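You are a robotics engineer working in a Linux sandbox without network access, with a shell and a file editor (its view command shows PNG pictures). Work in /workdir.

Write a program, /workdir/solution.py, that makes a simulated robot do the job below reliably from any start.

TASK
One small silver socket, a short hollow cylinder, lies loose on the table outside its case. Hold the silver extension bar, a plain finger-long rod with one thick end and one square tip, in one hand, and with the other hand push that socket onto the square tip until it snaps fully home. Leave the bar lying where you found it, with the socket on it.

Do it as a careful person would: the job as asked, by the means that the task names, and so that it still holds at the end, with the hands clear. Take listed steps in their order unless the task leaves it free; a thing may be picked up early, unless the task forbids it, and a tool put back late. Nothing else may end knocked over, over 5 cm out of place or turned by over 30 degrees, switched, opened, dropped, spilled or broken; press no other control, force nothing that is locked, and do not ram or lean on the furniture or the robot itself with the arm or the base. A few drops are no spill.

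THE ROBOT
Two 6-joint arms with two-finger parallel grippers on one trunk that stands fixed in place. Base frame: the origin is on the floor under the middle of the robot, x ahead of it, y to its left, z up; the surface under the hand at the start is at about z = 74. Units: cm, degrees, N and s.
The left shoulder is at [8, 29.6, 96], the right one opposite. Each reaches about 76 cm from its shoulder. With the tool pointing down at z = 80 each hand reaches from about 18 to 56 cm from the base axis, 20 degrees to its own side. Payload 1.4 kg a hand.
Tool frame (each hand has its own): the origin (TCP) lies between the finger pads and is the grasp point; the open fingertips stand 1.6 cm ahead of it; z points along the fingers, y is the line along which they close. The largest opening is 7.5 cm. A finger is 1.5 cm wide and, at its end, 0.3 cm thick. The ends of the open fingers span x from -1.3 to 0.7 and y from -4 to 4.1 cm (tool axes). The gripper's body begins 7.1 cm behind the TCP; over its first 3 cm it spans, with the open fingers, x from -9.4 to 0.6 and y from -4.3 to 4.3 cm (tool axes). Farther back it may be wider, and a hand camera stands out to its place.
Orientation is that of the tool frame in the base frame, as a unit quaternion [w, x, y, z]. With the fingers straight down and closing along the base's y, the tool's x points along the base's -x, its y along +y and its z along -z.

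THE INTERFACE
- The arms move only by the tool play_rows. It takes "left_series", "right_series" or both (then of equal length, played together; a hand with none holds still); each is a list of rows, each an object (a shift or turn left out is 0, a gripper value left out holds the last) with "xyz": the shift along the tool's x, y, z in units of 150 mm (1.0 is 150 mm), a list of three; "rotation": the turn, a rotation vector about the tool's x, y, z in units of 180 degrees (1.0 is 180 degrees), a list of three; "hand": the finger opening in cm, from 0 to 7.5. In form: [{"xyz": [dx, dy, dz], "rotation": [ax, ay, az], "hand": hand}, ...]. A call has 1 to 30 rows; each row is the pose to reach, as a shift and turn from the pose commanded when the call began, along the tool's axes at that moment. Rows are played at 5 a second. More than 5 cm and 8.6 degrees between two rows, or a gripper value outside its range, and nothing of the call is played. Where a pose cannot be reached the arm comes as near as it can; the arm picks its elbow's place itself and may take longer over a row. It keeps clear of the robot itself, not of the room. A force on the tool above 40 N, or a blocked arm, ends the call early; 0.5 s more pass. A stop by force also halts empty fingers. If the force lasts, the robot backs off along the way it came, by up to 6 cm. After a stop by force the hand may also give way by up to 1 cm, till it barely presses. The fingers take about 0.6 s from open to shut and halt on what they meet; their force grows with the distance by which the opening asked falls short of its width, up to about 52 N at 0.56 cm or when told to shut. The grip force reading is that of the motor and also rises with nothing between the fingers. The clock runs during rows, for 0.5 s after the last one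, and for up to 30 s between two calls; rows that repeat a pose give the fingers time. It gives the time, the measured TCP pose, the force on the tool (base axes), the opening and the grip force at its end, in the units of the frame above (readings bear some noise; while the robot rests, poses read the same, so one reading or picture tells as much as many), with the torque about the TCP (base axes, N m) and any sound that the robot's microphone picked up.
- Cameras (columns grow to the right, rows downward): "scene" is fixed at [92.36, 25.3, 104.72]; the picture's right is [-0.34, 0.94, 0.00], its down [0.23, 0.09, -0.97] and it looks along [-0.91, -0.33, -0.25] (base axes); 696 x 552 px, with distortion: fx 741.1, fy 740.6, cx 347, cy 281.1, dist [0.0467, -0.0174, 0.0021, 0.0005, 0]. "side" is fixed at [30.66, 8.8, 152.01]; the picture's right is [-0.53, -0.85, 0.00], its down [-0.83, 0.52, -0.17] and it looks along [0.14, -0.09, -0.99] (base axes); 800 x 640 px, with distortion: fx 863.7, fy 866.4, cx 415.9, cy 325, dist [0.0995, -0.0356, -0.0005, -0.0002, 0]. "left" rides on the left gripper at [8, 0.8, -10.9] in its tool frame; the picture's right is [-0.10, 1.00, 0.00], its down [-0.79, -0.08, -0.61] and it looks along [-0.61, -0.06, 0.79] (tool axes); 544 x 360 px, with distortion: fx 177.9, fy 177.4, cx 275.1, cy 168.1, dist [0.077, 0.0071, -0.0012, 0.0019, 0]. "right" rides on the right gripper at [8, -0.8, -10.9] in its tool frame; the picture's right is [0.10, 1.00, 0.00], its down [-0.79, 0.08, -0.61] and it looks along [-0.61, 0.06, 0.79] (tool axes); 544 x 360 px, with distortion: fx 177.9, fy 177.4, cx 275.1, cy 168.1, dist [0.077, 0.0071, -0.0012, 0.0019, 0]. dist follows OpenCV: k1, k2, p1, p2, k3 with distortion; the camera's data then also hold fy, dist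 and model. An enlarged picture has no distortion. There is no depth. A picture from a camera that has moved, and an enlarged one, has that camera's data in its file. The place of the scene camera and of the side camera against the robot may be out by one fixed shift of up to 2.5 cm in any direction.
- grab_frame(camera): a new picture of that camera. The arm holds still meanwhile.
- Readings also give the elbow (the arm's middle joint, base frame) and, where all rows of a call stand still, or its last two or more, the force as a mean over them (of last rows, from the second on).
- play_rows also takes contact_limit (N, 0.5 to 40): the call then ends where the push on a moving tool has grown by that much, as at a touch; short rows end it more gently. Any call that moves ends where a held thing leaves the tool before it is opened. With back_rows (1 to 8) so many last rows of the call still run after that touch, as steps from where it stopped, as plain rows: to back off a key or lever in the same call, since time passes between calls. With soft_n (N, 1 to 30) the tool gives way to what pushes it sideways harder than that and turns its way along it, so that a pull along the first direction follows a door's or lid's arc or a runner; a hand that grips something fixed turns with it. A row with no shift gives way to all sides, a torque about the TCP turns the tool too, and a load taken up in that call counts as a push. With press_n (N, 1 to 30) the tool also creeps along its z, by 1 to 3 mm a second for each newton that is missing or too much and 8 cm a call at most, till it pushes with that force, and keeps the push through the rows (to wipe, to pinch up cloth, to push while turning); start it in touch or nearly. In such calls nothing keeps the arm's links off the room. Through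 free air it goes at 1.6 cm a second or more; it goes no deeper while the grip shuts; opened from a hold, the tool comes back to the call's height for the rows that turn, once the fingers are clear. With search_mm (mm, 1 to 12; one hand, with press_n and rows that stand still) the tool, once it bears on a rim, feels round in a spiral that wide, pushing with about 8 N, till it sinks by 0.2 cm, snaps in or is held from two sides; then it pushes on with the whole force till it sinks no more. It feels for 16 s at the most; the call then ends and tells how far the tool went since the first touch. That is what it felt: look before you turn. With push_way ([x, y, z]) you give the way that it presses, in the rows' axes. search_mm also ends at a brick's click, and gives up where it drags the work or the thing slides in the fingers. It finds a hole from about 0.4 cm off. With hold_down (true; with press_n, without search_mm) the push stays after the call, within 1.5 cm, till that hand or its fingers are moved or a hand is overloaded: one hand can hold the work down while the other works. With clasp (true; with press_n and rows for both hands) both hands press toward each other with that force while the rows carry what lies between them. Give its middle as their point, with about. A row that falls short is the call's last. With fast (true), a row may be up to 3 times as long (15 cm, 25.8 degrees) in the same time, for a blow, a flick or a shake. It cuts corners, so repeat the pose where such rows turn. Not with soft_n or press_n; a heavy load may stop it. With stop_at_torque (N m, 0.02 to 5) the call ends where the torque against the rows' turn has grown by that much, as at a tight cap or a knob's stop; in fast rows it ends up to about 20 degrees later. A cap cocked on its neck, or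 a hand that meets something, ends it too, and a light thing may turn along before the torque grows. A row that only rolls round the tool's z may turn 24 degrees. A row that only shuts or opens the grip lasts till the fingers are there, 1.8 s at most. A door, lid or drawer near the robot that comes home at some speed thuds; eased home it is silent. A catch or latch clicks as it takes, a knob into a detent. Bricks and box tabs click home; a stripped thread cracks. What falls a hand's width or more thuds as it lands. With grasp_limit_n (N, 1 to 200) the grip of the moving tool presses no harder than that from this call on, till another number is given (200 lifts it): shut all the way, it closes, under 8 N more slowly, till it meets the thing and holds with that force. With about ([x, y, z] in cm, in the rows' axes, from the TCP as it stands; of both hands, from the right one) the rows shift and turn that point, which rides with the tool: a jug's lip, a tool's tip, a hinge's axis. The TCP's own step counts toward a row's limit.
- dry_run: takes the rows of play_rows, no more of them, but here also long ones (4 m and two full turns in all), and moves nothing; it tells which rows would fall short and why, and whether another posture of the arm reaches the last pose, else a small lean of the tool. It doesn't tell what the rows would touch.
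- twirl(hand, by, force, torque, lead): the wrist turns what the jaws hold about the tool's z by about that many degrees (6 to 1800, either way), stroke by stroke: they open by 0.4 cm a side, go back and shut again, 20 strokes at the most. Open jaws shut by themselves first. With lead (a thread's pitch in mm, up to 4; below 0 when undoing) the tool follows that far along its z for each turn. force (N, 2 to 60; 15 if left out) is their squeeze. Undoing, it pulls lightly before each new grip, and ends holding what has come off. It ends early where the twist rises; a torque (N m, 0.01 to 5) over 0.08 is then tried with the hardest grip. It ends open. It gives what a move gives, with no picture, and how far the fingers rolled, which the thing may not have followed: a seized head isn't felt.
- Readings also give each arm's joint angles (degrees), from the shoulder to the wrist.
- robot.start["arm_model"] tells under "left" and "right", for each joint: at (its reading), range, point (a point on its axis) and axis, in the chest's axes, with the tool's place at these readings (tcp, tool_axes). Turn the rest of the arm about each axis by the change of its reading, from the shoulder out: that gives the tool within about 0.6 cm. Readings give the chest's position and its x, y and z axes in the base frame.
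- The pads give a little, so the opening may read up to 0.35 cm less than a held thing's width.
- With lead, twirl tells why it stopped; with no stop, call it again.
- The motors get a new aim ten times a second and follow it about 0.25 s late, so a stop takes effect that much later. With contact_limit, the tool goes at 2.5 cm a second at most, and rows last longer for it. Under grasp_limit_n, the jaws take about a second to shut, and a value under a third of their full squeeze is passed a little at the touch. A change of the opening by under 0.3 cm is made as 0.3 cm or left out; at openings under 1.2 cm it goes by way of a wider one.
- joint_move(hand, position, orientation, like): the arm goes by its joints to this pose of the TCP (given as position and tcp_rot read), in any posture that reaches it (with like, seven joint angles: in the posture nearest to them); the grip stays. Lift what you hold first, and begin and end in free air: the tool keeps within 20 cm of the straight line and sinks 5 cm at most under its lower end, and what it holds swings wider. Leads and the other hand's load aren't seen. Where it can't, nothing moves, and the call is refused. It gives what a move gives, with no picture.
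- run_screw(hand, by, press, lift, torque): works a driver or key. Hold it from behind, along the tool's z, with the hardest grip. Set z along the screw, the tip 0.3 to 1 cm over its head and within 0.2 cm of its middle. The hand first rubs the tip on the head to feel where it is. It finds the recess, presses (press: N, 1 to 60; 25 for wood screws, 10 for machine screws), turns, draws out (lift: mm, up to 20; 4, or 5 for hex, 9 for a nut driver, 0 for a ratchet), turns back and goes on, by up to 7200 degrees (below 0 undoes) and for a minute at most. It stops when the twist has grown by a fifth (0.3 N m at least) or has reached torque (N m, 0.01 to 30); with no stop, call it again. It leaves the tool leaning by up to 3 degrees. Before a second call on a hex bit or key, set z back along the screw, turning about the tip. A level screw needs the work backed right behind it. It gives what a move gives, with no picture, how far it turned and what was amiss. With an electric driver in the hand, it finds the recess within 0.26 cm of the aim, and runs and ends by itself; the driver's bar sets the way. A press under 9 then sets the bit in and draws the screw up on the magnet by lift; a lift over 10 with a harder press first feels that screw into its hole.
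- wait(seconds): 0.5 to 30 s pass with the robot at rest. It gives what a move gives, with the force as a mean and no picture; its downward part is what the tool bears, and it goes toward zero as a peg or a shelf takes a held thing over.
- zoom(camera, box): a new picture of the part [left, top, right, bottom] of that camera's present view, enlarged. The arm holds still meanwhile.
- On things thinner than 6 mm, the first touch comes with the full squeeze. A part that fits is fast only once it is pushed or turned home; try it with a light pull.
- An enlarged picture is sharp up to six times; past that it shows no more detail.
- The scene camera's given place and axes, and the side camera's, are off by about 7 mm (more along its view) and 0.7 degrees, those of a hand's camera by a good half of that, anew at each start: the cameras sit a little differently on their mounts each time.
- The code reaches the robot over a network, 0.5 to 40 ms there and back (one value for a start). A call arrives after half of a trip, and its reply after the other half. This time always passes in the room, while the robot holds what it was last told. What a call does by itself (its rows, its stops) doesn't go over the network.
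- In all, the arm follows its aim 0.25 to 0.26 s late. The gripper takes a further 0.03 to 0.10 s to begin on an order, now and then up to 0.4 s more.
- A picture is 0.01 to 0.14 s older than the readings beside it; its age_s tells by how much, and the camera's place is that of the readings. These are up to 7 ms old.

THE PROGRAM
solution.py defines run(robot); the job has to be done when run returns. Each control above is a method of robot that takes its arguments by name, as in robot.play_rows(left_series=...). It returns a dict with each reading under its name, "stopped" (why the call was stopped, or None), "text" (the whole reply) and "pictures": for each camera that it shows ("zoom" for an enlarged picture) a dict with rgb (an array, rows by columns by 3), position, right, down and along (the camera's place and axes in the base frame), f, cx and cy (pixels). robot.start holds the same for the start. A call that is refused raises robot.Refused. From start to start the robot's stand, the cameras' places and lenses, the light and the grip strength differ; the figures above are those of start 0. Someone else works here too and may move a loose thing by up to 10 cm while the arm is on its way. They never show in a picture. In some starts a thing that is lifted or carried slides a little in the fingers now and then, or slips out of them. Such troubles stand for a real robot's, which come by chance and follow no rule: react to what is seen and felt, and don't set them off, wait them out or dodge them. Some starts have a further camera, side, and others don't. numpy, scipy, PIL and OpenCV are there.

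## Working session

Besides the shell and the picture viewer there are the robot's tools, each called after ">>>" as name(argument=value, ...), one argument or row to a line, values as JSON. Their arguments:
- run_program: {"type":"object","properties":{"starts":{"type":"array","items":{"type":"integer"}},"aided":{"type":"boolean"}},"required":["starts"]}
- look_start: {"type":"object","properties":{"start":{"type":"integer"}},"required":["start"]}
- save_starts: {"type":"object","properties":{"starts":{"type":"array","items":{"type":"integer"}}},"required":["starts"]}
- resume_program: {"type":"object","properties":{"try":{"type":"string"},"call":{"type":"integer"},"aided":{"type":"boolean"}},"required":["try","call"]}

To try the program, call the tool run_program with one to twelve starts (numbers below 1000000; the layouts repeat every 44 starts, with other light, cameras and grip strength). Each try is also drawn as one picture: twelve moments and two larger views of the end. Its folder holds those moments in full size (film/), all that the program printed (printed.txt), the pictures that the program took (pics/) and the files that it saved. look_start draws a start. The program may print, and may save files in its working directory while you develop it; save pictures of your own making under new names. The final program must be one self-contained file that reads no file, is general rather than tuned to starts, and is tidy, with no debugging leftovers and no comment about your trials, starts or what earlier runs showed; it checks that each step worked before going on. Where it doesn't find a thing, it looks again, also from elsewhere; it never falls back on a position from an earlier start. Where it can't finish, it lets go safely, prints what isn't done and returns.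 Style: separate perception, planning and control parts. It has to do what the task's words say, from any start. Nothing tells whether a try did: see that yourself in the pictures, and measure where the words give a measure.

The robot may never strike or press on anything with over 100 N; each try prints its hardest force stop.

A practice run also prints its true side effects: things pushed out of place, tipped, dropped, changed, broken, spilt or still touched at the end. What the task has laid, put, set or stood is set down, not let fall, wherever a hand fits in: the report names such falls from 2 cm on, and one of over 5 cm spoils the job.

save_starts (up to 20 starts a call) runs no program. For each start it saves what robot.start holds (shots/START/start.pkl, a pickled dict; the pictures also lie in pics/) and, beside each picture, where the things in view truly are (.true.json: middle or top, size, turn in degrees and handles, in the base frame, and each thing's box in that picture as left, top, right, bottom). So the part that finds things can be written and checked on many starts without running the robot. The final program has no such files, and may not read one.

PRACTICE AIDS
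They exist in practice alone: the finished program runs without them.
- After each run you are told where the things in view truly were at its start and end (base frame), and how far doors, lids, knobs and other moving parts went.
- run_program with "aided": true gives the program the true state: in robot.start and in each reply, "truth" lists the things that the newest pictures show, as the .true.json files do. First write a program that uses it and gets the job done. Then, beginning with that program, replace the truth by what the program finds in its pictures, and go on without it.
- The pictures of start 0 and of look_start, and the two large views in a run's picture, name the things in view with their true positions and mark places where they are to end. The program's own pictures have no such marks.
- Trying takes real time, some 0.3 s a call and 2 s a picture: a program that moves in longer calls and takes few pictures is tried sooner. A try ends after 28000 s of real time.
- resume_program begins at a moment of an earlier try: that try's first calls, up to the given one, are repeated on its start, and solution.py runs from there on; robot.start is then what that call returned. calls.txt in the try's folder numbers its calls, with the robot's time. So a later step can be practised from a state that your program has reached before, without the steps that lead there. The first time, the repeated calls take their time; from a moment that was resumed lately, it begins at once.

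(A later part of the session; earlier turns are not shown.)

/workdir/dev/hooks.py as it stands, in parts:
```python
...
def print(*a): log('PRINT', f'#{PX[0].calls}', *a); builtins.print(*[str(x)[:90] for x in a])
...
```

>>> run_program(
  starts=[200,201,202,203,204,205,206,207,208,209,210,211],
  aided=false,
)

```text
start 200: the program ran to its end; ended at 187 s after 129 calls; force stops 0; side effects: none; picture: runs/049_start200/film.png
truly, at the start (base frame, cm): extension bar middle [48.0, 1.2, 74.7], turned 0.0 degrees; 10 mm socket middle [44.7, -5.0, 74.8], turned -90.0 degrees; 2.1 mm hex key middle [54.8, -19.6, 74.4], turned -170.0 degrees; 2.2 mm hex key middle [56.6, -17.0, 75.7], turned -74.0 degrees; 2 mm hex key middle [56.7, -17.2, 75.7], turned -74.0 degrees; 2.5 mm hex key middle [56.7, -16.5, 75.7], turned -74.0 degrees; 3 mm hex key middle [56.7, -15.9, 75.7], turned -74.0 degrees; 1.5 mm hex key middle [56.8, -17.6, 75.7], turned -74.0 degrees; 1.3 mm hex key middle [56.8, -17.9, 75.7], turned -74.0 degrees; 4 mm hex key middle [55.8, -19.0, 74.2], turned 8.0 degrees; hex key holder middle [58.0, -15.3, 74.9], turned -74.0 degrees; multimeter dial middle [58.6, 31.0, 77.9], turned to -60.0 degrees (shut -60.0, open 60.0); 4.5 mm hex key middle [57.7, -16.6, 75.2], turned -74.0 degrees; 3.5 mm hex key middle [57.8, -17.8, 75.2], turned -74.0 degrees; 5 mm hex key middle [57.8, -15.9, 75.2], turned -74.0 degrees; wall switch middle [48.7, -37.1, 75.6], turned -98.0 degrees
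truly, at the end (base frame, cm): extension bar middle [48.2, 1.2, 74.8], turned 0.0 degrees; wall switch toggle middle [47.3, -36.4, 75.6], turned to -26.0 degrees (shut -26.0, open 26.0); wall switch middle [48.7, -37.1, 75.6], turned -98.0 degrees; red test probe middle [49.1, -38.8, 77.3], turned 155.0 degrees; red test lead middle [52.0, -38.7, 76.5]; black test lead middle [51.4, -38.3, 74.7]; 2.1 mm hex key middle [54.8, -19.6, 74.4], turned -170.0 degrees; spare lead with a bare end middle [55.6, -36.9, 76.7]; multimeter dial middle [58.6, 31.0, 77.9], turned to -60.0 degrees (shut -60.0, open 60.0); 4 mm hex key middle [55.8, -19.0, 74.2], turned 8.0 degrees; 1.3 mm hex key middle [56.8, -17.9, 75.7], turned -74.0 degrees; 1.5 mm hex key middle [56.8, -17.6, 75.7], turned -74.0 degrees; 2 mm hex key middle [56.7, -17.2, 75.7], turned -74.0 degrees; 2.2 mm hex key middle [56.6, -17.0, 75.7], turned -74.0 degrees; 2.5 mm hex key middle [56.7, -16.5, 75.7], turned -74.0 degrees; 3 mm hex key middle [56.7, -15.9, 75.7], turned -74.0 degrees
truly, parts that move: multimeter dial turns from -60 (shut) to 60 (open) degrees: -60 at the start, -60 to -60 on the way, -60 at the end; wall switch toggle turns from -26 (shut) to 26 (open) degrees: -26 at the start, -26 to -26 on the way, -26 at the end
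The socket is on the bar, and the bar lies where it was found.

start 201: the program ran to its end; ended at 178 s after 128 calls; force stops 0; side effects: none; picture: runs/049_start201/film.png
truly, at the start (base frame, cm): extension bar middle [53.0, 6.2, 74.7], turned 0.0 degrees; 10 mm socket middle [49.7, 0.0, 74.8], turned -90.0 degrees; wall switch toggle middle [52.3, -31.4, 75.6], turned to -26.0 degrees (shut -26.0, open 26.0); 2.1 mm hex key middle [59.8, -14.6, 74.4], turned -170.0 degrees; wall switch middle [53.7, -32.1, 75.6], turned -98.0 degrees; red test probe middle [54.1, -33.8, 77.3], turned 155.0 degrees; 2.2 mm hex key middle [61.6, -12.0, 75.7], turned -74.0 degrees; 2 mm hex key middle [61.7, -12.2, 75.7], turned -74.0 degrees; 1.5 mm hex key middle [61.8, -12.6, 75.7], turned -74.0 degrees; 1.3 mm hex key middle [61.8, -12.9, 75.7], turned -74.0 degrees; 2.5 mm hex key middle [61.7, -11.5, 75.7], turned -74.0 degrees; 3 mm hex key middle [61.7, -10.9, 75.7], turned -74.0 degrees; 4 mm hex key middle [60.8, -14.0, 74.2], turned 8.0 degrees; hex key holder middle [63.0, -10.3, 74.9], turned -74.0 degrees; 4.5 mm hex key middle [62.7, -11.6, 75.2], turned -74.0 degrees; 3.5 mm hex key middle [62.8, -12.8, 75.2], turned -74.0 degrees
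truly, at the end (base frame, cm): extension bar middle [52.9, 6.4, 74.8], turned -1.0 degrees; wall switch toggle middle [52.3, -31.4, 75.6], turned to -26.0 degrees (shut -26.0, open 26.0); red test probe middle [54.1, -33.8, 77.3], turned 155.0 degrees; wall switch middle [53.7, -32.1, 75.6], turned -98.0 degrees; red test lead middle [57.0, -33.7, 76.5]; black test lead middle [56.4, -33.3, 74.7]; red lead plug middle [55.6, -37.2, 74.4], turned 146.0 degrees; spare lead with a bare end middle [60.6, -31.9, 76.7]; 2.1 mm hex key middle [59.8, -14.6, 74.4], turned -170.0 degrees; black lead plug middle [61.9, -31.1, 74.4], turned 80.0 degrees; 4 mm hex key middle [60.8, -14.0, 74.2], turned 8.0 degrees; multimeter dial middle [63.6, 36.0, 77.9], turned to -60.0 degrees (shut -60.0, open 60.0); 10 mm socket middle [52.9, 2.5, 74.8], turned 1.0 degrees; 1.3 mm hex key middle [61.8, -12.9, 75.7], turned -74.0 degrees; black test probe middle [64.6, -30.2, 74.7], turned 71.0 degrees; 1.5 mm hex key middle [61.8, -12.6, 75.7], turned -74.0 degrees
truly, parts that move: wall switch toggle turns from -26 (shut) to 26 (open) degrees: -26 at the start, -26 to -26 on the way, -26 at the end; multimeter dial turns from -60 (shut) to 60 (open) degrees: -60 at the start, -60 to -60 on the way, -60 at the end; socket case lid turns from 0 (shut) to 165 (open) degrees: -0 at the start, -0 to -0 on the way, -0 at the end
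The socket is on the bar, and the bar lies where it was found.

start 202: the program ran to its end; ended at 198 s after 137 calls; force stops 0; side effects: none; picture: runs/049_start202/film.png
truly, at the start (base frame, cm): extension bar middle [53.0, -3.8, 74.7], turned 0.0 degrees; 10 mm socket middle [49.7, -10.0, 74.8], turned -90.0 degrees; wall switch toggle middle [52.3, -41.4, 75.6], turned to -26.0 degrees (shut -26.0, open 26.0); 2.2 mm hex key middle [61.6, -22.0, 75.7], turned -74.0 degrees; 2 mm hex key middle [61.7, -22.2, 75.7], turned -74.0 degrees; 2.5 mm hex key middle [61.7, -21.5, 75.7], turned -74.0 degrees; 3 mm hex key middle [61.7, -20.9, 75.7], turned -74.0 degrees; 1.5 mm hex key middle [61.8, -22.6, 75.7], turned -74.0 degrees; 1.3 mm hex key middle [61.8, -22.9, 75.7], turned -74.0 degrees; 4 mm hex key middle [60.8, -24.0, 74.2], turned 8.0 degrees; hex key holder middle [63.0, -20.3, 74.9], turned -74.0 degrees; multimeter dial middle [63.6, 26.0, 77.9], turned to -60.0 degrees (shut -60.0, open 60.0); 4.5 mm hex key middle [62.7, -21.6, 75.2], turned -74.0 degrees; wall switch middle [53.7, -42.1, 75.6], turned -98.0 degrees; 5 mm hex key middle [62.8, -20.9, 75.2], turned -74.0 degrees; 6 mm hex key middle [62.8, -20.0, 75.2], turned -74.0 degrees
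truly, at the end (base frame, cm): extension bar middle [53.4, -3.9, 74.8], turned 0.0 degrees; wall switch toggle middle [52.3, -41.4, 75.6], turned to -26.0 degrees (shut -26.0, open 26.0); wall switch middle [53.7, -42.1, 75.6], turned -98.0 degrees; 2.1 mm hex key middle [59.8, -24.6, 74.4], turned -170.0 degrees; red test probe middle [54.1, -43.8, 77.3], turned 155.0 degrees; 10 mm socket middle [53.3, -7.8, 74.8], turned -1.0 degrees; multimeter dial middle [63.6, 26.0, 77.9], turned to -60.0 degrees (shut -60.0, open 60.0); 4 mm hex key middle [60.8, -24.0, 74.2], turned 8.0 degrees; 1.3 mm hex key middle [61.8, -22.9, 75.7], turned -74.0 degrees; 2 mm hex key middle [61.7, -22.2, 75.7], turned -74.0 degrees; 1.5 mm hex key middle [61.8, -22.6, 75.7], turned -74.0 degrees; 2.2 mm hex key middle [61.6, -22.0, 75.7], turned -74.0 degrees; red test lead middle [57.0, -43.7, 76.5]; 2.5 mm hex key middle [61.7, -21.5, 75.7], turned -74.0 degrees; 3 mm hex key middle [61.7, -20.9, 75.7], turned -74.0 degrees; black test lead middle [56.4, -43.3, 74.7]
truly, parts that move: wall switch toggle turns from -26 (shut) to 26 (open) degrees: -26 at the start, -26 to -26 on the way, -26 at the end; multimeter dial turns from -60 (shut) to 60 (open) degrees: -60 at the start, -60 to -60 on the way, -60 at the end; socket case lid turns from 0 (shut) to 165 (open) degrees: -0 at the start, -0 to -0 on the way, -0 at the end
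The socket is on the bar, and the bar lies where it was found.

start 203: the program ran to its end; ended at 192 s after 134 calls; force stops 0; side effects: none; picture: runs/049_start203/film.png
truly, at the start (base frame, cm): extension bar middle [53.0, 1.2, 74.7], turned 0.0 degrees; 10 mm socket middle [49.7, -5.0, 74.8], turned -90.0 degrees; 2.1 mm hex key middle [59.8, -19.6, 74.4], turned -170.0 degrees; 3 mm hex key middle [61.7, -15.9, 75.7], turned -74.0 degrees; 2.2 mm hex key middle [61.6, -17.0, 75.7], turned -74.0 degrees; 2.5 mm hex key middle [61.7, -16.5, 75.7], turned -74.0 degrees; 2 mm hex key middle [61.7, -17.2, 75.7], turned -74.0 degrees; 1.5 mm hex key middle [61.8, -17.6, 75.7], turned -74.0 degrees; 1.3 mm hex key middle [61.8, -17.9, 75.7], turned -74.0 degrees; 4 mm hex key middle [60.8, -19.0, 74.2], turned 8.0 degrees; hex key holder middle [63.0, -15.3, 74.9], turned -74.0 degrees; wall switch toggle middle [52.3, -36.4, 75.6], turned to -26.0 degrees (shut -26.0, open 26.0); 4.5 mm hex key middle [62.7, -16.6, 75.2], turned -74.0 degrees; 5 mm hex key middle [62.8, -15.9, 75.2], turned -74.0 degrees; 6 mm hex key middle [62.8, -15.0, 75.2], turned -74.0 degrees; 3.5 mm hex key middle [62.8, -17.8, 75.2], turned -74.0 degrees
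truly, at the end (base frame, cm): extension bar middle [53.4, 1.2, 74.8], turned -1.0 degrees; wall switch toggle middle [52.3, -36.4, 75.6], turned to -26.0 degrees (shut -26.0, open 26.0); wall switch middle [53.7, -37.1, 75.6], turned -98.0 degrees; red test probe middle [54.1, -38.8, 77.3], turned 155.0 degrees; red test lead middle [57.0, -38.7, 76.5]; black test lead middle [56.4, -38.3, 74.7]; 2.1 mm hex key middle [59.8, -19.6, 74.4], turned -170.0 degrees; spare lead with a bare end middle [60.6, -36.9, 76.7]; 4 mm hex key middle [60.8, -19.0, 74.2], turned 8.0 degrees; multimeter dial middle [63.6, 31.0, 77.9], turned to -60.0 degrees (shut -60.0, open 60.0); 1.3 mm hex key middle [61.8, -17.9, 75.7], turned -74.0 degrees; 1.5 mm hex key middle [61.8, -17.6, 75.7], turned -74.0 degrees; 2 mm hex key middle [61.7, -17.2, 75.7], turned -74.0 degrees; 2.2 mm hex key middle [61.6, -17.0, 75.7], turned -74.0 degrees; 2.5 mm hex key middle [61.7, -16.5, 75.7], turned -74.0 degrees; 3 mm hex key middle [61.7, -15.9, 75.7], turned -74.0 degrees
truly, parts that move: wall switch toggle turns from -26 (shut) to 26 (open) degrees: -26 at the start, -26 to -26 on the way, -26 at the end; multimeter dial turns from -60 (shut) to 60 (open) degrees: -60 at the start, -60 to -60 on the way, -60 at the end; socket case lid turns from 0 (shut) to 165 (open) degrees: -0 at the start, -0 to -0 on the way, -0 at the end
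The socket is on the bar, and the bar lies where it was found.

start 204: the program ran to its end; ended at 248 s after 177 calls; force stops 0; side effects: none; picture: runs/049_start204/film.png
truly, at the start (base frame, cm): extension bar middle [48.0, 1.2, 74.7], turned 0.0 degrees; 10 mm socket middle [44.7, -5.0, 74.8], turned -90.0 degrees; 2.1 mm hex key middle [54.8, -19.6, 74.4], turned -170.0 degrees; 3 mm hex key middle [56.7, -15.9, 75.7], turned -74.0 degrees; 2.5 mm hex key middle [56.7, -16.5, 75.7], turned -74.0 degrees; 2.2 mm hex key middle [56.6, -17.0, 75.7], turned -74.0 degrees; hex key holder middle [58.0, -15.3, 74.9], turned -74.0 degrees; 4 mm hex key middle [55.8, -19.0, 74.2], turned 8.0 degrees; 4.5 mm hex key middle [57.7, -16.6, 75.2], turned -74.0 degrees; 5 mm hex key middle [57.8, -15.9, 75.2], turned -74.0 degrees; 6 mm hex key middle [57.8, -15.0, 75.2], turned -74.0 degrees; multimeter dial middle [58.6, 31.0, 77.9], turned to -60.0 degrees (shut -60.0, open 60.0); wall switch toggle middle [47.3, -36.4, 75.6], turned to -26.0 degrees (shut -26.0, open 26.0); wall switch middle [48.7, -37.1, 75.6], turned -98.0 degrees; multimeter middle [60.0, 31.0, 75.7], turned -90.0 degrees; red test probe middle [49.1, -38.8, 77.3], turned 155.0 degrees
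truly, at the end (base frame, cm): extension bar middle [48.6, 1.3, 74.8], turned 0.0 degrees; wall switch toggle middle [47.3, -36.4, 75.6], turned to -26.0 degrees (shut -26.0, open 26.0); wall switch middle [48.7, -37.1, 75.6], turned -98.0 degrees; red test probe middle [49.1, -38.8, 77.3], turned 155.0 degrees; red test lead middle [52.0, -38.7, 76.5]; black test lead middle [51.4, -38.3, 74.7]; 2.1 mm hex key middle [54.8, -19.6, 74.4], turned -170.0 degrees; spare lead with a bare end middle [55.6, -36.9, 76.7]; multimeter dial middle [58.6, 31.0, 77.9], turned to -60.0 degrees (shut -60.0, open 60.0); 4 mm hex key middle [55.8, -19.0, 74.2], turned 8.0 degrees; 2.2 mm hex key middle [56.6, -17.0, 75.7], turned -74.0 degrees; 2.5 mm hex key middle [56.7, -16.5, 75.7], turned -74.0 degrees; 3 mm hex key middle [56.7, -15.9, 75.7], turned -74.0 degrees; 3.5 mm hex key middle [57.8, -17.8, 75.2], turned -74.0 degrees; black lead plug middle [56.9, -36.1, 74.4], turned 80.0 degrees; multimeter middle [60.0, 31.0, 75.7], turned -90.0 degrees
truly, parts that move: multimeter dial turns from -60 (shut) to 60 (open) degrees: -60 at the start, -60 to -60 on the way, -60 at the end; wall switch toggle turns from -26 (shut) to 26 (open) degrees: -26 at the start, -26 to -26 on the way, -26 at the end; socket case lid turns from 0 (shut) to 165 (open) degrees: -0 at the start, -0 to -0 on the way, -0 at the end
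Setback: stopped in row 3 (left hand): the held thing left the tool
The socket is on the bar, and the bar lies where it was found.

start 205: the program ran to its end; ended at 224 s after 166 calls; force stops 0; side effects: none; picture: runs/049_start205/film.png
truly, at the start (base frame, cm): extension bar middle [53.0, 6.2, 74.7], turned 0.0 degrees; 10 mm socket middle [49.7, 0.0, 74.8], turned -90.0 degrees; multimeter dial middle [63.6, 36.0, 77.9], turned to -60.0 degrees (shut -60.0, open 60.0); multimeter middle [65.0, 36.0, 75.7], turned -90.0 degrees; 3 mm hex key middle [61.7, -10.9, 75.7], turned -74.0 degrees; 2.1 mm hex key middle [59.8, -14.6, 74.4], turned -170.0 degrees; 6 mm hex key middle [62.8, -10.0, 75.2], turned -74.0 degrees; 2.5 mm hex key middle [61.7, -11.5, 75.7], turned -74.0 degrees; 2.2 mm hex key middle [61.6, -12.0, 75.7], turned -74.0 degrees; 5 mm hex key middle [62.8, -10.9, 75.2], turned -74.0 degrees; 2 mm hex key middle [61.7, -12.2, 75.7], turned -74.0 degrees; wall switch toggle middle [52.3, -31.4, 75.6], turned to -26.0 degrees (shut -26.0, open 26.0); hex key holder middle [63.0, -10.3, 74.9], turned -74.0 degrees; 1.5 mm hex key middle [61.8, -12.6, 75.7], turned -74.0 degrees; 4.5 mm hex key middle [62.7, -11.6, 75.2], turned -74.0 degrees; 1.3 mm hex key middle [61.8, -12.9, 75.7], turned -74.0 degrees
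truly, at the end (base frame, cm): extension bar middle [53.3, 6.3, 74.8], turned 0.0 degrees; wall switch toggle middle [52.3, -31.4, 75.6], turned to -26.0 degrees (shut -26.0, open 26.0); red test probe middle [54.1, -33.8, 77.3], turned 155.0 degrees; wall switch middle [53.7, -32.1, 75.6], turned -98.0 degrees; red test lead middle [57.0, -33.7, 76.5]; black test lead middle [56.4, -33.3, 74.7]; red lead plug middle [55.6, -37.2, 74.4], turned 146.0 degrees; spare lead with a bare end middle [60.6, -31.9, 76.7]; 2.1 mm hex key middle [59.8, -14.6, 74.4], turned -170.0 degrees; black lead plug middle [61.9, -31.1, 74.4], turned 80.0 degrees; multimeter dial middle [63.6, 36.0, 77.9], turned to -60.0 degrees (shut -60.0, open 60.0); 4 mm hex key middle [60.8, -14.0, 74.2], turned 8.0 degrees; 10 mm socket middle [53.3, 2.4, 74.8], turned -1.0 degrees; 1.3 mm hex key middle [61.8, -12.9, 75.7], turned -74.0 degrees; black test probe middle [64.6, -30.2, 74.7], turned 71.0 degrees; 1.5 mm hex key middle [61.8, -12.6, 75.7], turned -74.0 degrees
truly, parts that move: multimeter dial turns from -60 (shut) to 60 (open) degrees: -60 at the start, -60 to -60 on the way, -60 at the end; wall switch toggle turns from -26 (shut) to 26 (open) degrees: -26 at the start, -26 to -26 on the way, -26 at the end; socket case lid turns from 0 (shut) to 165 (open) degrees: -0 at the start, -0 to -0 on the way, -0 at the end
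Setback: stopped in row 6 (left hand): the held thing left the tool
The socket is on the bar, and the bar lies where it was found.

start 206: the program ran to its end; ended at 217 s after 184 calls; force stops 0; side effects: none; picture: runs/049_start206/film.png
truly, at the start (base frame, cm): extension bar middle [53.0, -3.8, 74.7], turned 0.0 degrees; 10 mm socket middle [49.7, -10.0, 74.8], turned -90.0 degrees; 2.1 mm hex key middle [59.8, -24.6, 74.4], turned -170.0 degrees; multimeter dial middle [63.6, 26.0, 77.9], turned to -60.0 degrees (shut -60.0, open 60.0); 2.2 mm hex key middle [61.6, -22.0, 75.7], turned -74.0 degrees; 3 mm hex key middle [61.7, -20.9, 75.7], turned -74.0 degrees; 2.5 mm hex key middle [61.7, -21.5, 75.7], turned -74.0 degrees; 2 mm hex key middle [61.7, -22.2, 75.7], turned -74.0 degrees; 1.5 mm hex key middle [61.8, -22.6, 75.7], turned -74.0 degrees; 1.3 mm hex key middle [61.8, -22.9, 75.7], turned -74.0 degrees; 4 mm hex key middle [60.8, -24.0, 74.2], turned 8.0 degrees; wall switch toggle middle [52.3, -41.4, 75.6], turned to -26.0 degrees (shut -26.0, open 26.0); hex key holder middle [63.0, -20.3, 74.9], turned -74.0 degrees; 4.5 mm hex key middle [62.7, -21.6, 75.2], turned -74.0 degrees; 5 mm hex key middle [62.8, -20.9, 75.2], turned -74.0 degrees; 3.5 mm hex key middle [62.8, -22.8, 75.2], turned -74.0 degrees
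truly, at the end (base frame, cm): extension bar middle [53.6, -3.7, 74.8], turned 0.0 degrees; wall switch toggle middle [52.3, -41.4, 75.6], turned to -26.0 degrees (shut -26.0, open 26.0); wall switch middle [53.7, -42.1, 75.6], turned -98.0 degrees; 2.1 mm hex key middle [59.8, -24.6, 74.4], turned -170.0 degrees; red test probe middle [54.1, -43.8, 77.3], turned 155.0 degrees; 10 mm socket middle [53.6, -7.6, 74.8], turned 3.0 degrees; multimeter dial middle [63.6, 26.0, 77.9], turned to -60.0 degrees (shut -60.0, open 60.0); 4 mm hex key middle [60.8, -24.0, 74.2], turned 8.0 degrees; 1.3 mm hex key middle [61.8, -22.9, 75.7], turned -74.0 degrees; 2 mm hex key middle [61.7, -22.2, 75.7], turned -74.0 degrees; 1.5 mm hex key middle [61.8, -22.6, 75.7], turned -74.0 degrees; 2.2 mm hex key middle [61.6, -22.0, 75.7], turned -74.0 degrees; red test lead middle [57.0, -43.7, 76.5]; 2.5 mm hex key middle [61.7, -21.5, 75.7], turned -74.0 degrees; black test lead middle [56.4, -43.3, 74.7]; 3 mm hex key middle [61.7, -20.9, 75.7], turned -74.0 degrees
truly, parts that move: multimeter dial turns from -60 (shut) to 60 (open) degrees: -60 at the start, -60 to -60 on the way, -60 at the end; wall switch toggle turns from -26 (shut) to 26 (open) degrees: -26 at the start, -26 to -26 on the way, -26 at the end; socket case lid turns from 0 (shut) to 165 (open) degrees: -0 at the start, -0 to -0 on the way, -0 at the end
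Setback: the two parts are not seen together
Setback: the two parts are not seen together
The socket is on the bar, and the bar lies where it was found.

start 207: the program ran to its end; ended at 181 s after 130 calls; force stops 0; side effects: none; picture: runs/049_start207/film.png
truly, at the start (base frame, cm): extension bar middle [53.0, 1.3, 74.7], turned 0.0 degrees; 10 mm socket middle [49.7, -5.0, 74.8], turned -90.0 degrees; multimeter dial middle [63.6, 31.0, 77.9], turned to -60.0 degrees (shut -60.0, open 60.0); 2.1 mm hex key middle [59.8, -19.6, 74.4], turned -170.0 degrees; 3 mm hex key middle [61.7, -15.9, 75.7], turned -74.0 degrees; 2.5 mm hex key middle [61.7, -16.5, 75.7], turned -74.0 degrees; 2.2 mm hex key middle [61.7, -16.9, 75.7], turned -74.0 degrees; 2 mm hex key middle [61.7, -17.2, 75.7], turned -74.0 degrees; 1.5 mm hex key middle [61.8, -17.6, 75.7], turned -74.0 degrees; 1.3 mm hex key middle [61.8, -17.9, 75.7], turned -74.0 degrees; multimeter middle [65.0, 31.0, 75.7], turned -90.0 degrees; 4 mm hex key middle [60.8, -19.0, 74.2], turned 8.0 degrees; hex key holder middle [63.0, -15.3, 74.9], turned -74.0 degrees; 6 mm hex key middle [62.8, -15.0, 75.2], turned -74.0 degrees; 4.5 mm hex key middle [62.7, -16.6, 75.2], turned -74.0 degrees; 5 mm hex key middle [62.8, -15.9, 75.2], turned -74.0 degrees
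truly, at the end (base frame, cm): extension bar middle [53.0, 1.5, 74.8], turned 0.0 degrees; wall switch toggle middle [52.3, -36.4, 75.6], turned to -26.0 degrees (shut -26.0, open 26.0); wall switch middle [53.7, -37.1, 75.6], turned -98.0 degrees; red test probe middle [54.1, -38.7, 77.3], turned 155.0 degrees; red test lead middle [57.0, -38.6, 76.5]; black test lead middle [56.4, -38.3, 74.7]; 2.1 mm hex key middle [59.8, -19.6, 74.4], turned -170.0 degrees; spare lead with a bare end middle [60.6, -36.9, 76.7]; 4 mm hex key middle [60.8, -19.0, 74.2], turned 8.0 degrees; multimeter dial middle [63.6, 31.0, 77.9], turned to -60.0 degrees (shut -60.0, open 60.0); 1.3 mm hex key middle [61.8, -17.9, 75.7], turned -74.0 degrees; 1.5 mm hex key middle [61.8, -17.6, 75.7], turned -74.0 degrees; 2 mm hex key middle [61.7, -17.2, 75.7], turned -74.0 degrees; 2.2 mm hex key middle [61.7, -16.9, 75.7], turned -74.0 degrees; 2.5 mm hex key middle [61.7, -16.5, 75.7], turned -74.0 degrees; 3 mm hex key middle [61.7, -15.9, 75.7], turned -74.0 degrees
truly, parts that move: multimeter dial turns from -60 (shut) to 60 (open) degrees: -60 at the start, -60 to -60 on the way, -60 at the end; wall switch toggle turns from -26 (shut) to 26 (open) degrees: -26 at the start, -26 to -26 on the way, -26 at the end; socket case lid turns from 0 (shut) to 165 (open) degrees: -0 at the start, -0 to -0 on the way, -0 at the end
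The socket is on the bar, and the bar lies where it was found.

start 208: the program ran to its end; ended at 273 s after 197 calls; force stops 0; side effects: none; picture: runs/049_start208/film.png
truly, at the start (base frame, cm): extension bar middle [48.0, 1.2, 74.7], turned 0.0 degrees; 10 mm socket middle [44.7, -5.0, 74.8], turned -90.0 degrees; 2.1 mm hex key middle [54.8, -19.6, 74.4], turned -170.0 degrees; 2.2 mm hex key middle [56.6, -17.0, 75.7], turned -74.0 degrees; 2 mm hex key middle [56.7, -17.2, 75.7], turned -74.0 degrees; 2.5 mm hex key middle [56.7, -16.5, 75.7], turned -74.0 degrees; 3 mm hex key middle [56.7, -15.9, 75.7], turned -74.0 degrees; 1.5 mm hex key middle [56.8, -17.6, 75.7], turned -74.0 degrees; 1.3 mm hex key middle [56.8, -17.9, 75.7], turned -74.0 degrees; 4 mm hex key middle [55.8, -19.0, 74.2], turned 8.0 degrees; hex key holder middle [58.0, -15.3, 74.9], turned -74.0 degrees; 4.5 mm hex key middle [57.7, -16.6, 75.2], turned -74.0 degrees; 3.5 mm hex key middle [57.8, -17.8, 75.2], turned -74.0 degrees; 5 mm hex key middle [57.8, -15.9, 75.2], turned -74.0 degrees; 6 mm hex key middle [57.8, -15.0, 75.2], turned -74.0 degrees; wall switch toggle middle [47.3, -36.4, 75.6], turned to -26.0 degrees (shut -26.0, open 26.0)
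truly, at the end (base frame, cm): extension bar middle [48.2, 1.4, 74.8], turned -167.0 degrees; wall switch toggle middle [47.3, -36.4, 75.6], turned to -26.0 degrees (shut -26.0, open 26.0); wall switch middle [48.7, -37.1, 75.6], turned -98.0 degrees; red test probe middle [49.1, -38.8, 77.3], turned 155.0 degrees; red test lead middle [52.0, -38.7, 76.5]; black test lead middle [51.4, -38.3, 74.7]; 2.1 mm hex key middle [54.8, -19.6, 74.4], turned -170.0 degrees; spare lead with a bare end middle [55.6, -36.9, 76.7]; multimeter dial middle [58.6, 31.0, 77.9], turned to -60.0 degrees (shut -60.0, open 60.0); 4 mm hex key middle [55.8, -19.0, 74.2], turned 8.0 degrees; 1.3 mm hex key middle [56.8, -17.9, 75.7], turned -74.0 degrees; 1.5 mm hex key middle [56.8, -17.6, 75.7], turned -74.0 degrees; 2 mm hex key middle [56.7, -17.2, 75.7], turned -74.0 degrees; 2.2 mm hex key middle [56.6, -17.0, 75.7], turned -74.0 degrees; 2.5 mm hex key middle [56.7, -16.5, 75.7], turned -74.0 degrees; 3 mm hex key middle [56.7, -15.9, 75.7], turned -74.0 degrees
truly, parts that move: wall switch toggle turns from -26 (shut) to 26 (open) degrees: -26 at the start, -26 to -26 on the way, -26 at the end; multimeter dial turns from -60 (shut) to 60 (open) degrees: -60 at the start, -60 to -60 on the way, -60 at the end
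Setback: stopped in row 8 (left hand): the held thing left the tool
Setback: the tip did not find the hole
The socket is on the bar, and the bar lies where it was found.

start 209: the program ran to its end; ended at 241 s after 175 calls; force stops 0; side effects: none; picture: runs/049_start209/film.png
truly, at the start (base frame, cm): extension bar middle [53.0, 6.2, 74.7], turned 0.0 degrees; 10 mm socket middle [49.7, 0.0, 74.8], turned -90.0 degrees; 2.1 mm hex key middle [59.8, -14.6, 74.4], turned -170.0 degrees; wall switch middle [53.7, -32.1, 75.6], turned -98.0 degrees; 2.2 mm hex key middle [61.6, -12.0, 75.7], turned -74.0 degrees; 2 mm hex key middle [61.7, -12.2, 75.7], turned -74.0 degrees; 1.5 mm hex key middle [61.8, -12.6, 75.7], turned -74.0 degrees; red test probe middle [54.1, -33.8, 77.3], turned 155.0 degrees; 2.5 mm hex key middle [61.7, -11.5, 75.7], turned -74.0 degrees; 1.3 mm hex key middle [61.8, -12.9, 75.7], turned -74.0 degrees; 3 mm hex key middle [61.7, -10.9, 75.7], turned -74.0 degrees; 4 mm hex key middle [60.8, -14.0, 74.2], turned 8.0 degrees; hex key holder middle [63.0, -10.3, 74.9], turned -74.0 degrees; 4.5 mm hex key middle [62.7, -11.6, 75.2], turned -74.0 degrees; 3.5 mm hex key middle [62.8, -12.8, 75.2], turned -74.0 degrees; 5 mm hex key middle [62.8, -10.9, 75.2], turned -74.0 degrees
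truly, at the end (base frame, cm): extension bar middle [53.4, 6.4, 74.8], turned 179.0 degrees; wall switch toggle middle [52.3, -31.4, 75.6], turned to -26.0 degrees (shut -26.0, open 26.0); red test probe middle [54.1, -33.8, 77.3], turned 155.0 degrees; wall switch middle [53.7, -32.1, 75.6], turned -98.0 degrees; red test lead middle [57.0, -33.7, 76.5]; black test lead middle [56.4, -33.3, 74.7]; red lead plug middle [55.6, -37.2, 74.4], turned 146.0 degrees; spare lead with a bare end middle [60.6, -31.9, 76.7]; 2.1 mm hex key middle [59.8, -14.6, 74.4], turned -170.0 degrees; black lead plug middle [61.9, -31.1, 74.4], turned 80.0 degrees; 4 mm hex key middle [60.8, -14.0, 74.2], turned 8.0 degrees; 10 mm socket middle [53.4, 2.5, 74.8], turned 0.0 degrees; 1.3 mm hex key middle [61.8, -12.9, 75.7], turned -74.0 degrees; black test probe middle [64.6, -30.2, 74.7], turned 71.0 degrees; 1.5 mm hex key middle [61.8, -12.6, 75.7], turned -74.0 degrees; 2 mm hex key middle [61.7, -12.2, 75.7], turned -74.0 degrees
truly, parts that move: wall switch toggle turns from -26 (shut) to 26 (open) degrees: -26 at the start, -26 to -26 on the way, -26 at the end; multimeter dial turns from -60 (shut) to 60 (open) degrees: -60 at the start, -60 to -60 on the way, -60 at the end; socket case lid turns from 0 (shut) to 165 (open) degrees: -0 at the start, -0 to -0 on the way, -0 at the end
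Setback: stopped in row 5 (left hand): the held thing left the tool
The socket is on the bar, and the bar lies where it was found.

start 210: the program ran to its end; ended at 185 s after 129 calls; force stops 0; side effects: none; picture: runs/049_start210/film.png
truly, at the start (base frame, cm): extension bar middle [53.0, -3.8, 74.7], turned 0.0 degrees; 10 mm socket middle [49.7, -10.0, 74.8], turned -90.0 degrees; multimeter dial middle [63.6, 26.0, 77.9], turned to -60.0 degrees (shut -60.0, open 60.0); 3 mm hex key middle [61.7, -20.9, 75.7], turned -74.0 degrees; hex key holder middle [63.0, -20.3, 74.9], turned -74.0 degrees; 4 mm hex key middle [60.8, -24.0, 74.2], turned 8.0 degrees; 6 mm hex key middle [62.8, -20.0, 75.2], turned -74.0 degrees; 5 mm hex key middle [62.8, -20.9, 75.2], turned -74.0 degrees; multimeter middle [65.0, 26.0, 75.7], turned -90.0 degrees; wall switch middle [53.7, -42.1, 75.6], turned -98.0 degrees; red test probe middle [54.1, -43.8, 77.3], turned 155.0 degrees
truly, at the end (base frame, cm): extension bar middle [53.5, -4.2, 74.8], turned -1.0 degrees; wall switch middle [53.7, -42.1, 75.6], turned -98.0 degrees; 2.1 mm hex key middle [59.8, -24.6, 74.4], turned -170.0 degrees; 10 mm socket middle [53.4, -8.1, 74.8], turned 0.0 degrees; red test probe middle [54.1, -43.8, 77.3], turned 155.0 degrees; 4 mm hex key middle [60.8, -24.0, 74.2], turned 8.0 degrees; 2 mm hex key middle [61.7, -22.2, 75.7], turned -74.0 degrees; 2.2 mm hex key middle [61.6, -22.0, 75.7], turned -74.0 degrees; 2.5 mm hex key middle [61.7, -21.5, 75.7], turned -74.0 degrees; 3 mm hex key middle [61.7, -20.9, 75.7], turned -74.0 degrees; red test lead middle [57.0, -43.7, 76.5]; multimeter dial middle [63.6, 26.0, 77.9], turned to -60.0 degrees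 (shut -60.0, open 60.0); black test lead middle [56.4, -43.3, 74.7]; hex key holder middle [63.0, -20.3, 74.9], turned -74.0 degrees; 3.5 mm hex key middle [62.8, -22.8, 75.2], turned -74.0 degrees; 4.5 mm hex key middle [62.7, -21.6, 75.2], turned -74.0 degrees
truly, parts that move: multimeter dial turns from -60 (shut) to 60 (open) degrees: -60 at the start, -60 to -60 on the way, -60 at the end; socket case lid turns from 0 (shut) to 165 (open) degrees: -0 at the start, -0 to -0 on the way, -0 at the end; socket case catch turns from 0 (shut) to 25 (open) degrees: -0 at the start, -0 to -0 on the way, -0 at the end; wall switch toggle turns from -26 (shut) to 26 (open) degrees: -26 at the start, -26 to -26 on the way, -26 at the end
The socket is on the bar, and the bar lies where it was found.

start 211: the program ran to its end; ended at 251 s after 178 calls; force stops 0; side effects: none; picture: runs/049_start211/film.png
truly, at the start (base frame, cm): extension bar middle [53.0, 1.2, 74.7], turned 0.0 degrees; 10 mm socket middle [49.7, -5.0, 74.8], turned -90.0 degrees; 2.1 mm hex key middle [59.8, -19.6, 74.4], turned -170.0 degrees; wall switch toggle middle [52.3, -36.4, 75.6], turned to -26.0 degrees (shut -26.0, open 26.0); 2 mm hex key middle [61.7, -17.2, 75.7], turned -74.0 degrees; 2.2 mm hex key middle [61.6, -17.0, 75.7], turned -74.0 degrees; 1.5 mm hex key middle [61.8, -17.6, 75.7], turned -74.0 degrees; 1.3 mm hex key middle [61.8, -17.9, 75.7], turned -74.0 degrees; 2.5 mm hex key middle [61.7, -16.5, 75.7], turned -74.0 degrees; 3 mm hex key middle [61.7, -15.9, 75.7], turned -74.0 degrees; 4 mm hex key middle [60.8, -19.0, 74.2], turned 8.0 degrees; wall switch middle [53.7, -37.1, 75.6], turned -98.0 degrees; hex key holder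 middle [63.0, -15.3, 74.9], turned -74.0 degrees; 3.5 mm hex key middle [62.8, -17.8, 75.2], turned -74.0 degrees; 4.5 mm hex key middle [62.7, -16.6, 75.2], turned -74.0 degrees; red test probe middle [54.1, -38.8, 77.3], turned 155.0 degrees
truly, at the end (base frame, cm): extension bar middle [53.7, 1.1, 74.8], turned 0.0 degrees; wall switch toggle middle [52.3, -36.4, 75.6], turned to -26.0 degrees (shut -26.0, open 26.0); wall switch middle [53.7, -37.1, 75.6], turned -98.0 degrees; red test probe middle [54.1, -38.8, 77.3], turned 155.0 degrees; red test lead middle [57.0, -38.7, 76.5]; black test lead middle [56.4, -38.3, 74.7]; 2.1 mm hex key middle [59.8, -19.6, 74.4], turned -170.0 degrees; spare lead with a bare end middle [60.6, -36.9, 76.7]; 4 mm hex key middle [60.8, -19.0, 74.2], turned 8.0 degrees; multimeter dial middle [63.6, 31.0, 77.9], turned to -60.0 degrees (shut -60.0, open 60.0); 1.3 mm hex key middle [61.8, -17.9, 75.7], turned -74.0 degrees; 1.5 mm hex key middle [61.8, -17.6, 75.7], turned -74.0 degrees; 2 mm hex key middle [61.7, -17.2, 75.7], turned -74.0 degrees; 2.2 mm hex key middle [61.6, -17.0, 75.7], turned -74.0 degrees; 2.5 mm hex key middle [61.7, -16.5, 75.7], turned -74.0 degrees; 3 mm hex key middle [61.7, -15.9, 75.7], turned -74.0 degrees
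truly, parts that move: wall switch toggle turns from -26 (shut) to 26 (open) degrees: -26 at the start, -26 to -26 on the way, -26 at the end; multimeter dial turns from -60 (shut) to 60 (open) degrees: -60 at the start, -60 to -60 on the way, -60 at the end; socket case lid turns from 0 (shut) to 165 (open) degrees: -0 at the start, -0 to -0 on the way, -0 at the end
Setback: stopped in row 6 (left hand): the held thing left the tool
The socket is on the bar, and the bar lies where it was found.
```

View /workdir/runs/049_start208/film.png

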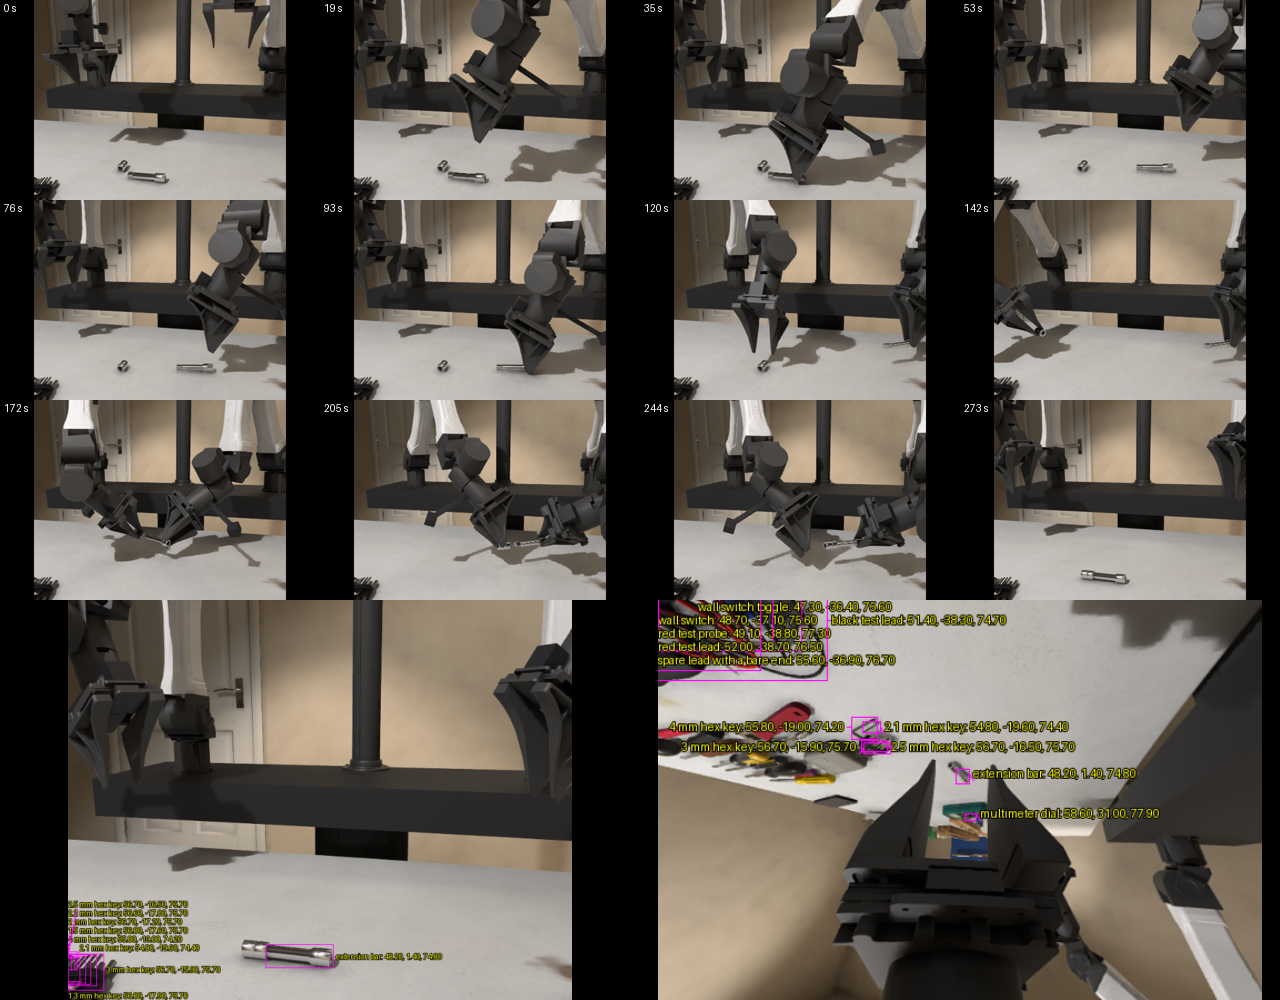

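```bash
cd /workdir && ls runs/049_start208 runs/049_start208/film && ls runs/049_start208/pics | tail -5 && cat dev/m.py
```

```text
runs/049_start208:
calls.txt
film
film.png
pics
printed.txt
solution.py

runs/049_start208/film:
00_0s.png
01_19s.png
02_35s.png
03_53s.png
04_76s.png
05_93s.png
06_120s.png
07_142s.png
08_172s.png
09_205s.png
10_244s.png
11_273s.png
213_zoom.png
226_zoom.json
226_zoom.png
227_zoom.json
227_zoom.png
import sys,glob,cv2,numpy as np,os
# usage: m.py cols width files...   (each picture is fitted into a width x 0.66*width cell)
cols=int(sys.argv[1]); w=int(sys.argv[2]); h=int(w*.66); ims=[]
for f in sys.argv[3:]:
    im=cv2.imread(f); k=min(w/im.shape[1],h/im.shape[0]); im=cv2.resize(im,(int(im.shape[1]*k),int(im.shape[0]*k)),interpolation=cv2.INTER_AREA if k<1 else cv2.INTER_CUBIC)
    c=np.zeros((h,w,3),np.uint8); c[:im.shape[0],:im.shape[1]]=im
    p=f.split('/'); cv2.putText(c,' '.join([x for x in p[:-1] if 'start' in x]+[p[-1][:-4]]),(4,14),0,0.45,(0,255,255),1,cv2.LINE_AA); ims.append(c)
while len(ims)%cols: ims.append(ims[0]*0)
cv2.imwrite('/tmp/a.png',np.vstack([np.hstack(ims[i:i+cols]) for i in range(0,len(ims),cols)]))
```

```bash
cd /workdir && cat > dev/ends.py <<'P'
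import sys,glob,cv2,numpy as np
run=sys.argv[1]; ims=[]
for d in sorted(glob.glob(f'runs/{run}_start*')):
    f=sorted(glob.glob(d+'/pics/*_zoom.png'))[-1]
    im=cv2.imread(f); im=cv2.resize(im,(420,278),interpolation=cv2.INTER_AREA)
    g=cv2.imread(sorted(glob.glob(d+'/film/[01][0-9]_*s.png'))[-1])
    cv2.putText(im,d[-8:],(4,14),0,0.5,(0,255,255),1,cv2.LINE_AA); ims.append(im)
    print(d,g.shape)
while len(ims)%3: ims.append(ims[0]*0)
cv2.imwrite('/tmp/a.png',np.vstack([np.hstack(ims[i:i+3]) for i in range(0,len(ims),3)]))
P
python3 dev/ends.py 049; grep -c -i snap runs/049_start2*/calls.txt; head -c 1500 runs/049_start208/calls.txt
```

```text
runs/049_start200 (400, 640, 3)
runs/049_start201 (400, 640, 3)
runs/049_start202 (400, 640, 3)
runs/049_start203 (400, 640, 3)
runs/049_start204 (400, 640, 3)
runs/049_start205 (400, 640, 3)
runs/049_start206 (400, 640, 3)
runs/049_start207 (400, 640, 3)
runs/049_start208 (400, 640, 3)
runs/049_start209 (400, 640, 3)
runs/049_start210 (400, 640, 3)
runs/049_start211 (400, 640, 3)
runs/049_start200/calls.txt:0
runs/049_start201/calls.txt:0
runs/049_start202/calls.txt:0
runs/049_start203/calls.txt:0
runs/049_start204/calls.txt:0
runs/049_start205/calls.txt:0
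runs/049_start206/calls.txt:0
runs/049_start207/calls.txt:0
runs/049_start208/calls.txt:0
runs/049_start209/calls.txt:0
runs/049_start210/calls.txt:0
runs/049_start211/calls.txt:0
1 3.8 s play_rows
2 5.9 s play_rows
3 5.9 s zoom
4 6.0 s zoom
5 6.1 s zoom
6 8.2 s zoom
7 10.5 s zoom
8 12.6 s zoom
9 19.3 s play_rows
10 19.3 s zoom
11 19.4 s zoom
12 23.5 s play_rows
13 24.4 s play_rows
14 24.4 s zoom
15 27.9 s play_rows
16 28.8 s play_rows
17 28.9 s zoom
18 30.1 s play_rows
19 31.0 s play_rows
20 32.0 s play_rows
21 32.9 s play_rows
22 33.8 s play_rows
23 33.8 s zoom
24 35.3 s play_rows
25 36.2 s play_rows
26 36.2 s zoom
27 37.2 s play_rows
28 38.2 s play_rows
29 39.1 s play_rows
30 40.0 s play_rows
31 40.9 s play_rows
32 41.9 s play_rows
33 42.8 s play_rows
34 43.7 s play_rows
35 43.7 s zoom
36 45.8 s play_rows
37 47.5 s play_rows
38 48.4 s play_rows
39 48.4 s zoom
40 51.3 s play_rows
41 53.0 s play_rows
42 56.1 s play_rows
43 56.1 s zoom
44 56.2 s zoom
45 56.3 s zoom
46 58.4 s zoom
47 60.7 s zoom
48 62.9 s zoom
49 69.7 s play_rows
50 69.7 s zoom
51 69.8 s zoom
52 76.2 s play_rows
53 76.2 s zoom
54 79.4 s play_rows
55 80.4 s play_rows
56 81.5 s play_rows
57 81.5 s zoom
58 83.1 s play_rows
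59 84.1 s play_rows
60 84.1 s zoom
61 85.3 s play_rows
62 86.2 s play_rows
63 87.2 s play_rows
64 88.1 s play_rows
65 89.0 s play_rows
66 90.0 s play_rows
67 90.9 s play_rows
68 91.8 s play_rows
69 91.8 s zoom
70 93.3 s play_rows
71 94.2 s play_rows
72 95.1 s play_rows
73 96.0 s play_rows
74 97.0 s play_rows
75 97.0 s zoom
76 99.0 s play_rows
77 100.7 s play_rows
78 100.7 s zoom
79 103.3 s play_rows
80 106.8 s play_rows
81 106.8 s zoom
82 106.8 s zoom
83 106.9 s zoom
84 
```

View /tmp/a.png

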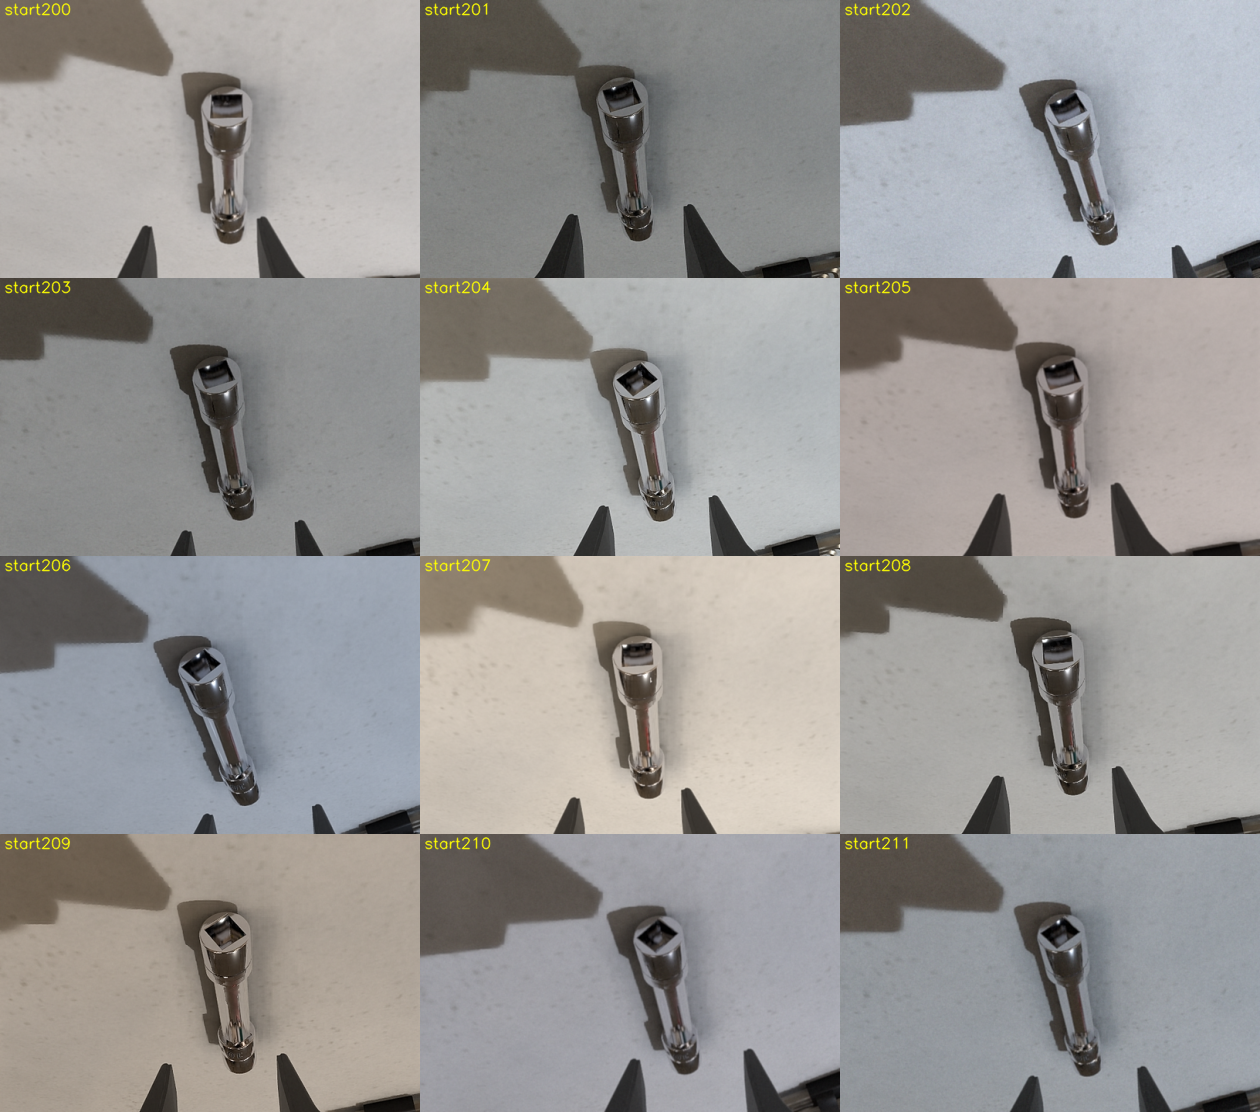

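```bash
cd /workdir && cat > dev/ends2.py <<'P'
import sys,glob,cv2,numpy as np
run=sys.argv[1]; ims=[]
for d in sorted(glob.glob(f'runs/{run}_start*')):
    fs=sorted(f for f in glob.glob(d+'/film/*s.png') if f.split('/')[-1][2]=='_')
    g=cv2.imread(fs[-1]); gr=cv2.cvtColor(g,cv2.COLOR_BGR2GRAY).astype(np.float32)
    e=np.abs(cv2.Laplacian(cv2.GaussianBlur(gr,(0,0),0.8),-1)); e=cv2.boxFilter(e,-1,(80,16))
    m=np.zeros_like(e); m[300:392,190:470]=1; y,x=np.unravel_index((e*m).argmax(),e.shape)
    c=cv2.getRectSubPix(g,(126,44),(float(x),float(y))); im=cv2.resize(c,None,fx=5,fy=5,interpolation=cv2.INTER_CUBIC)
    cv2.putText(im,d[-8:],(4,14),0,0.5,(0,0,255),1,cv2.LINE_AA); ims.append(im)
while len(ims)%2: ims.append(ims[0]*0)
cv2.imwrite('/tmp/a.png',np.vstack([np.hstack(ims[i:i+2]) for i in range(0,len(ims),2)]))
P
python3 dev/ends2.py 049
```

```text
(no output)
```

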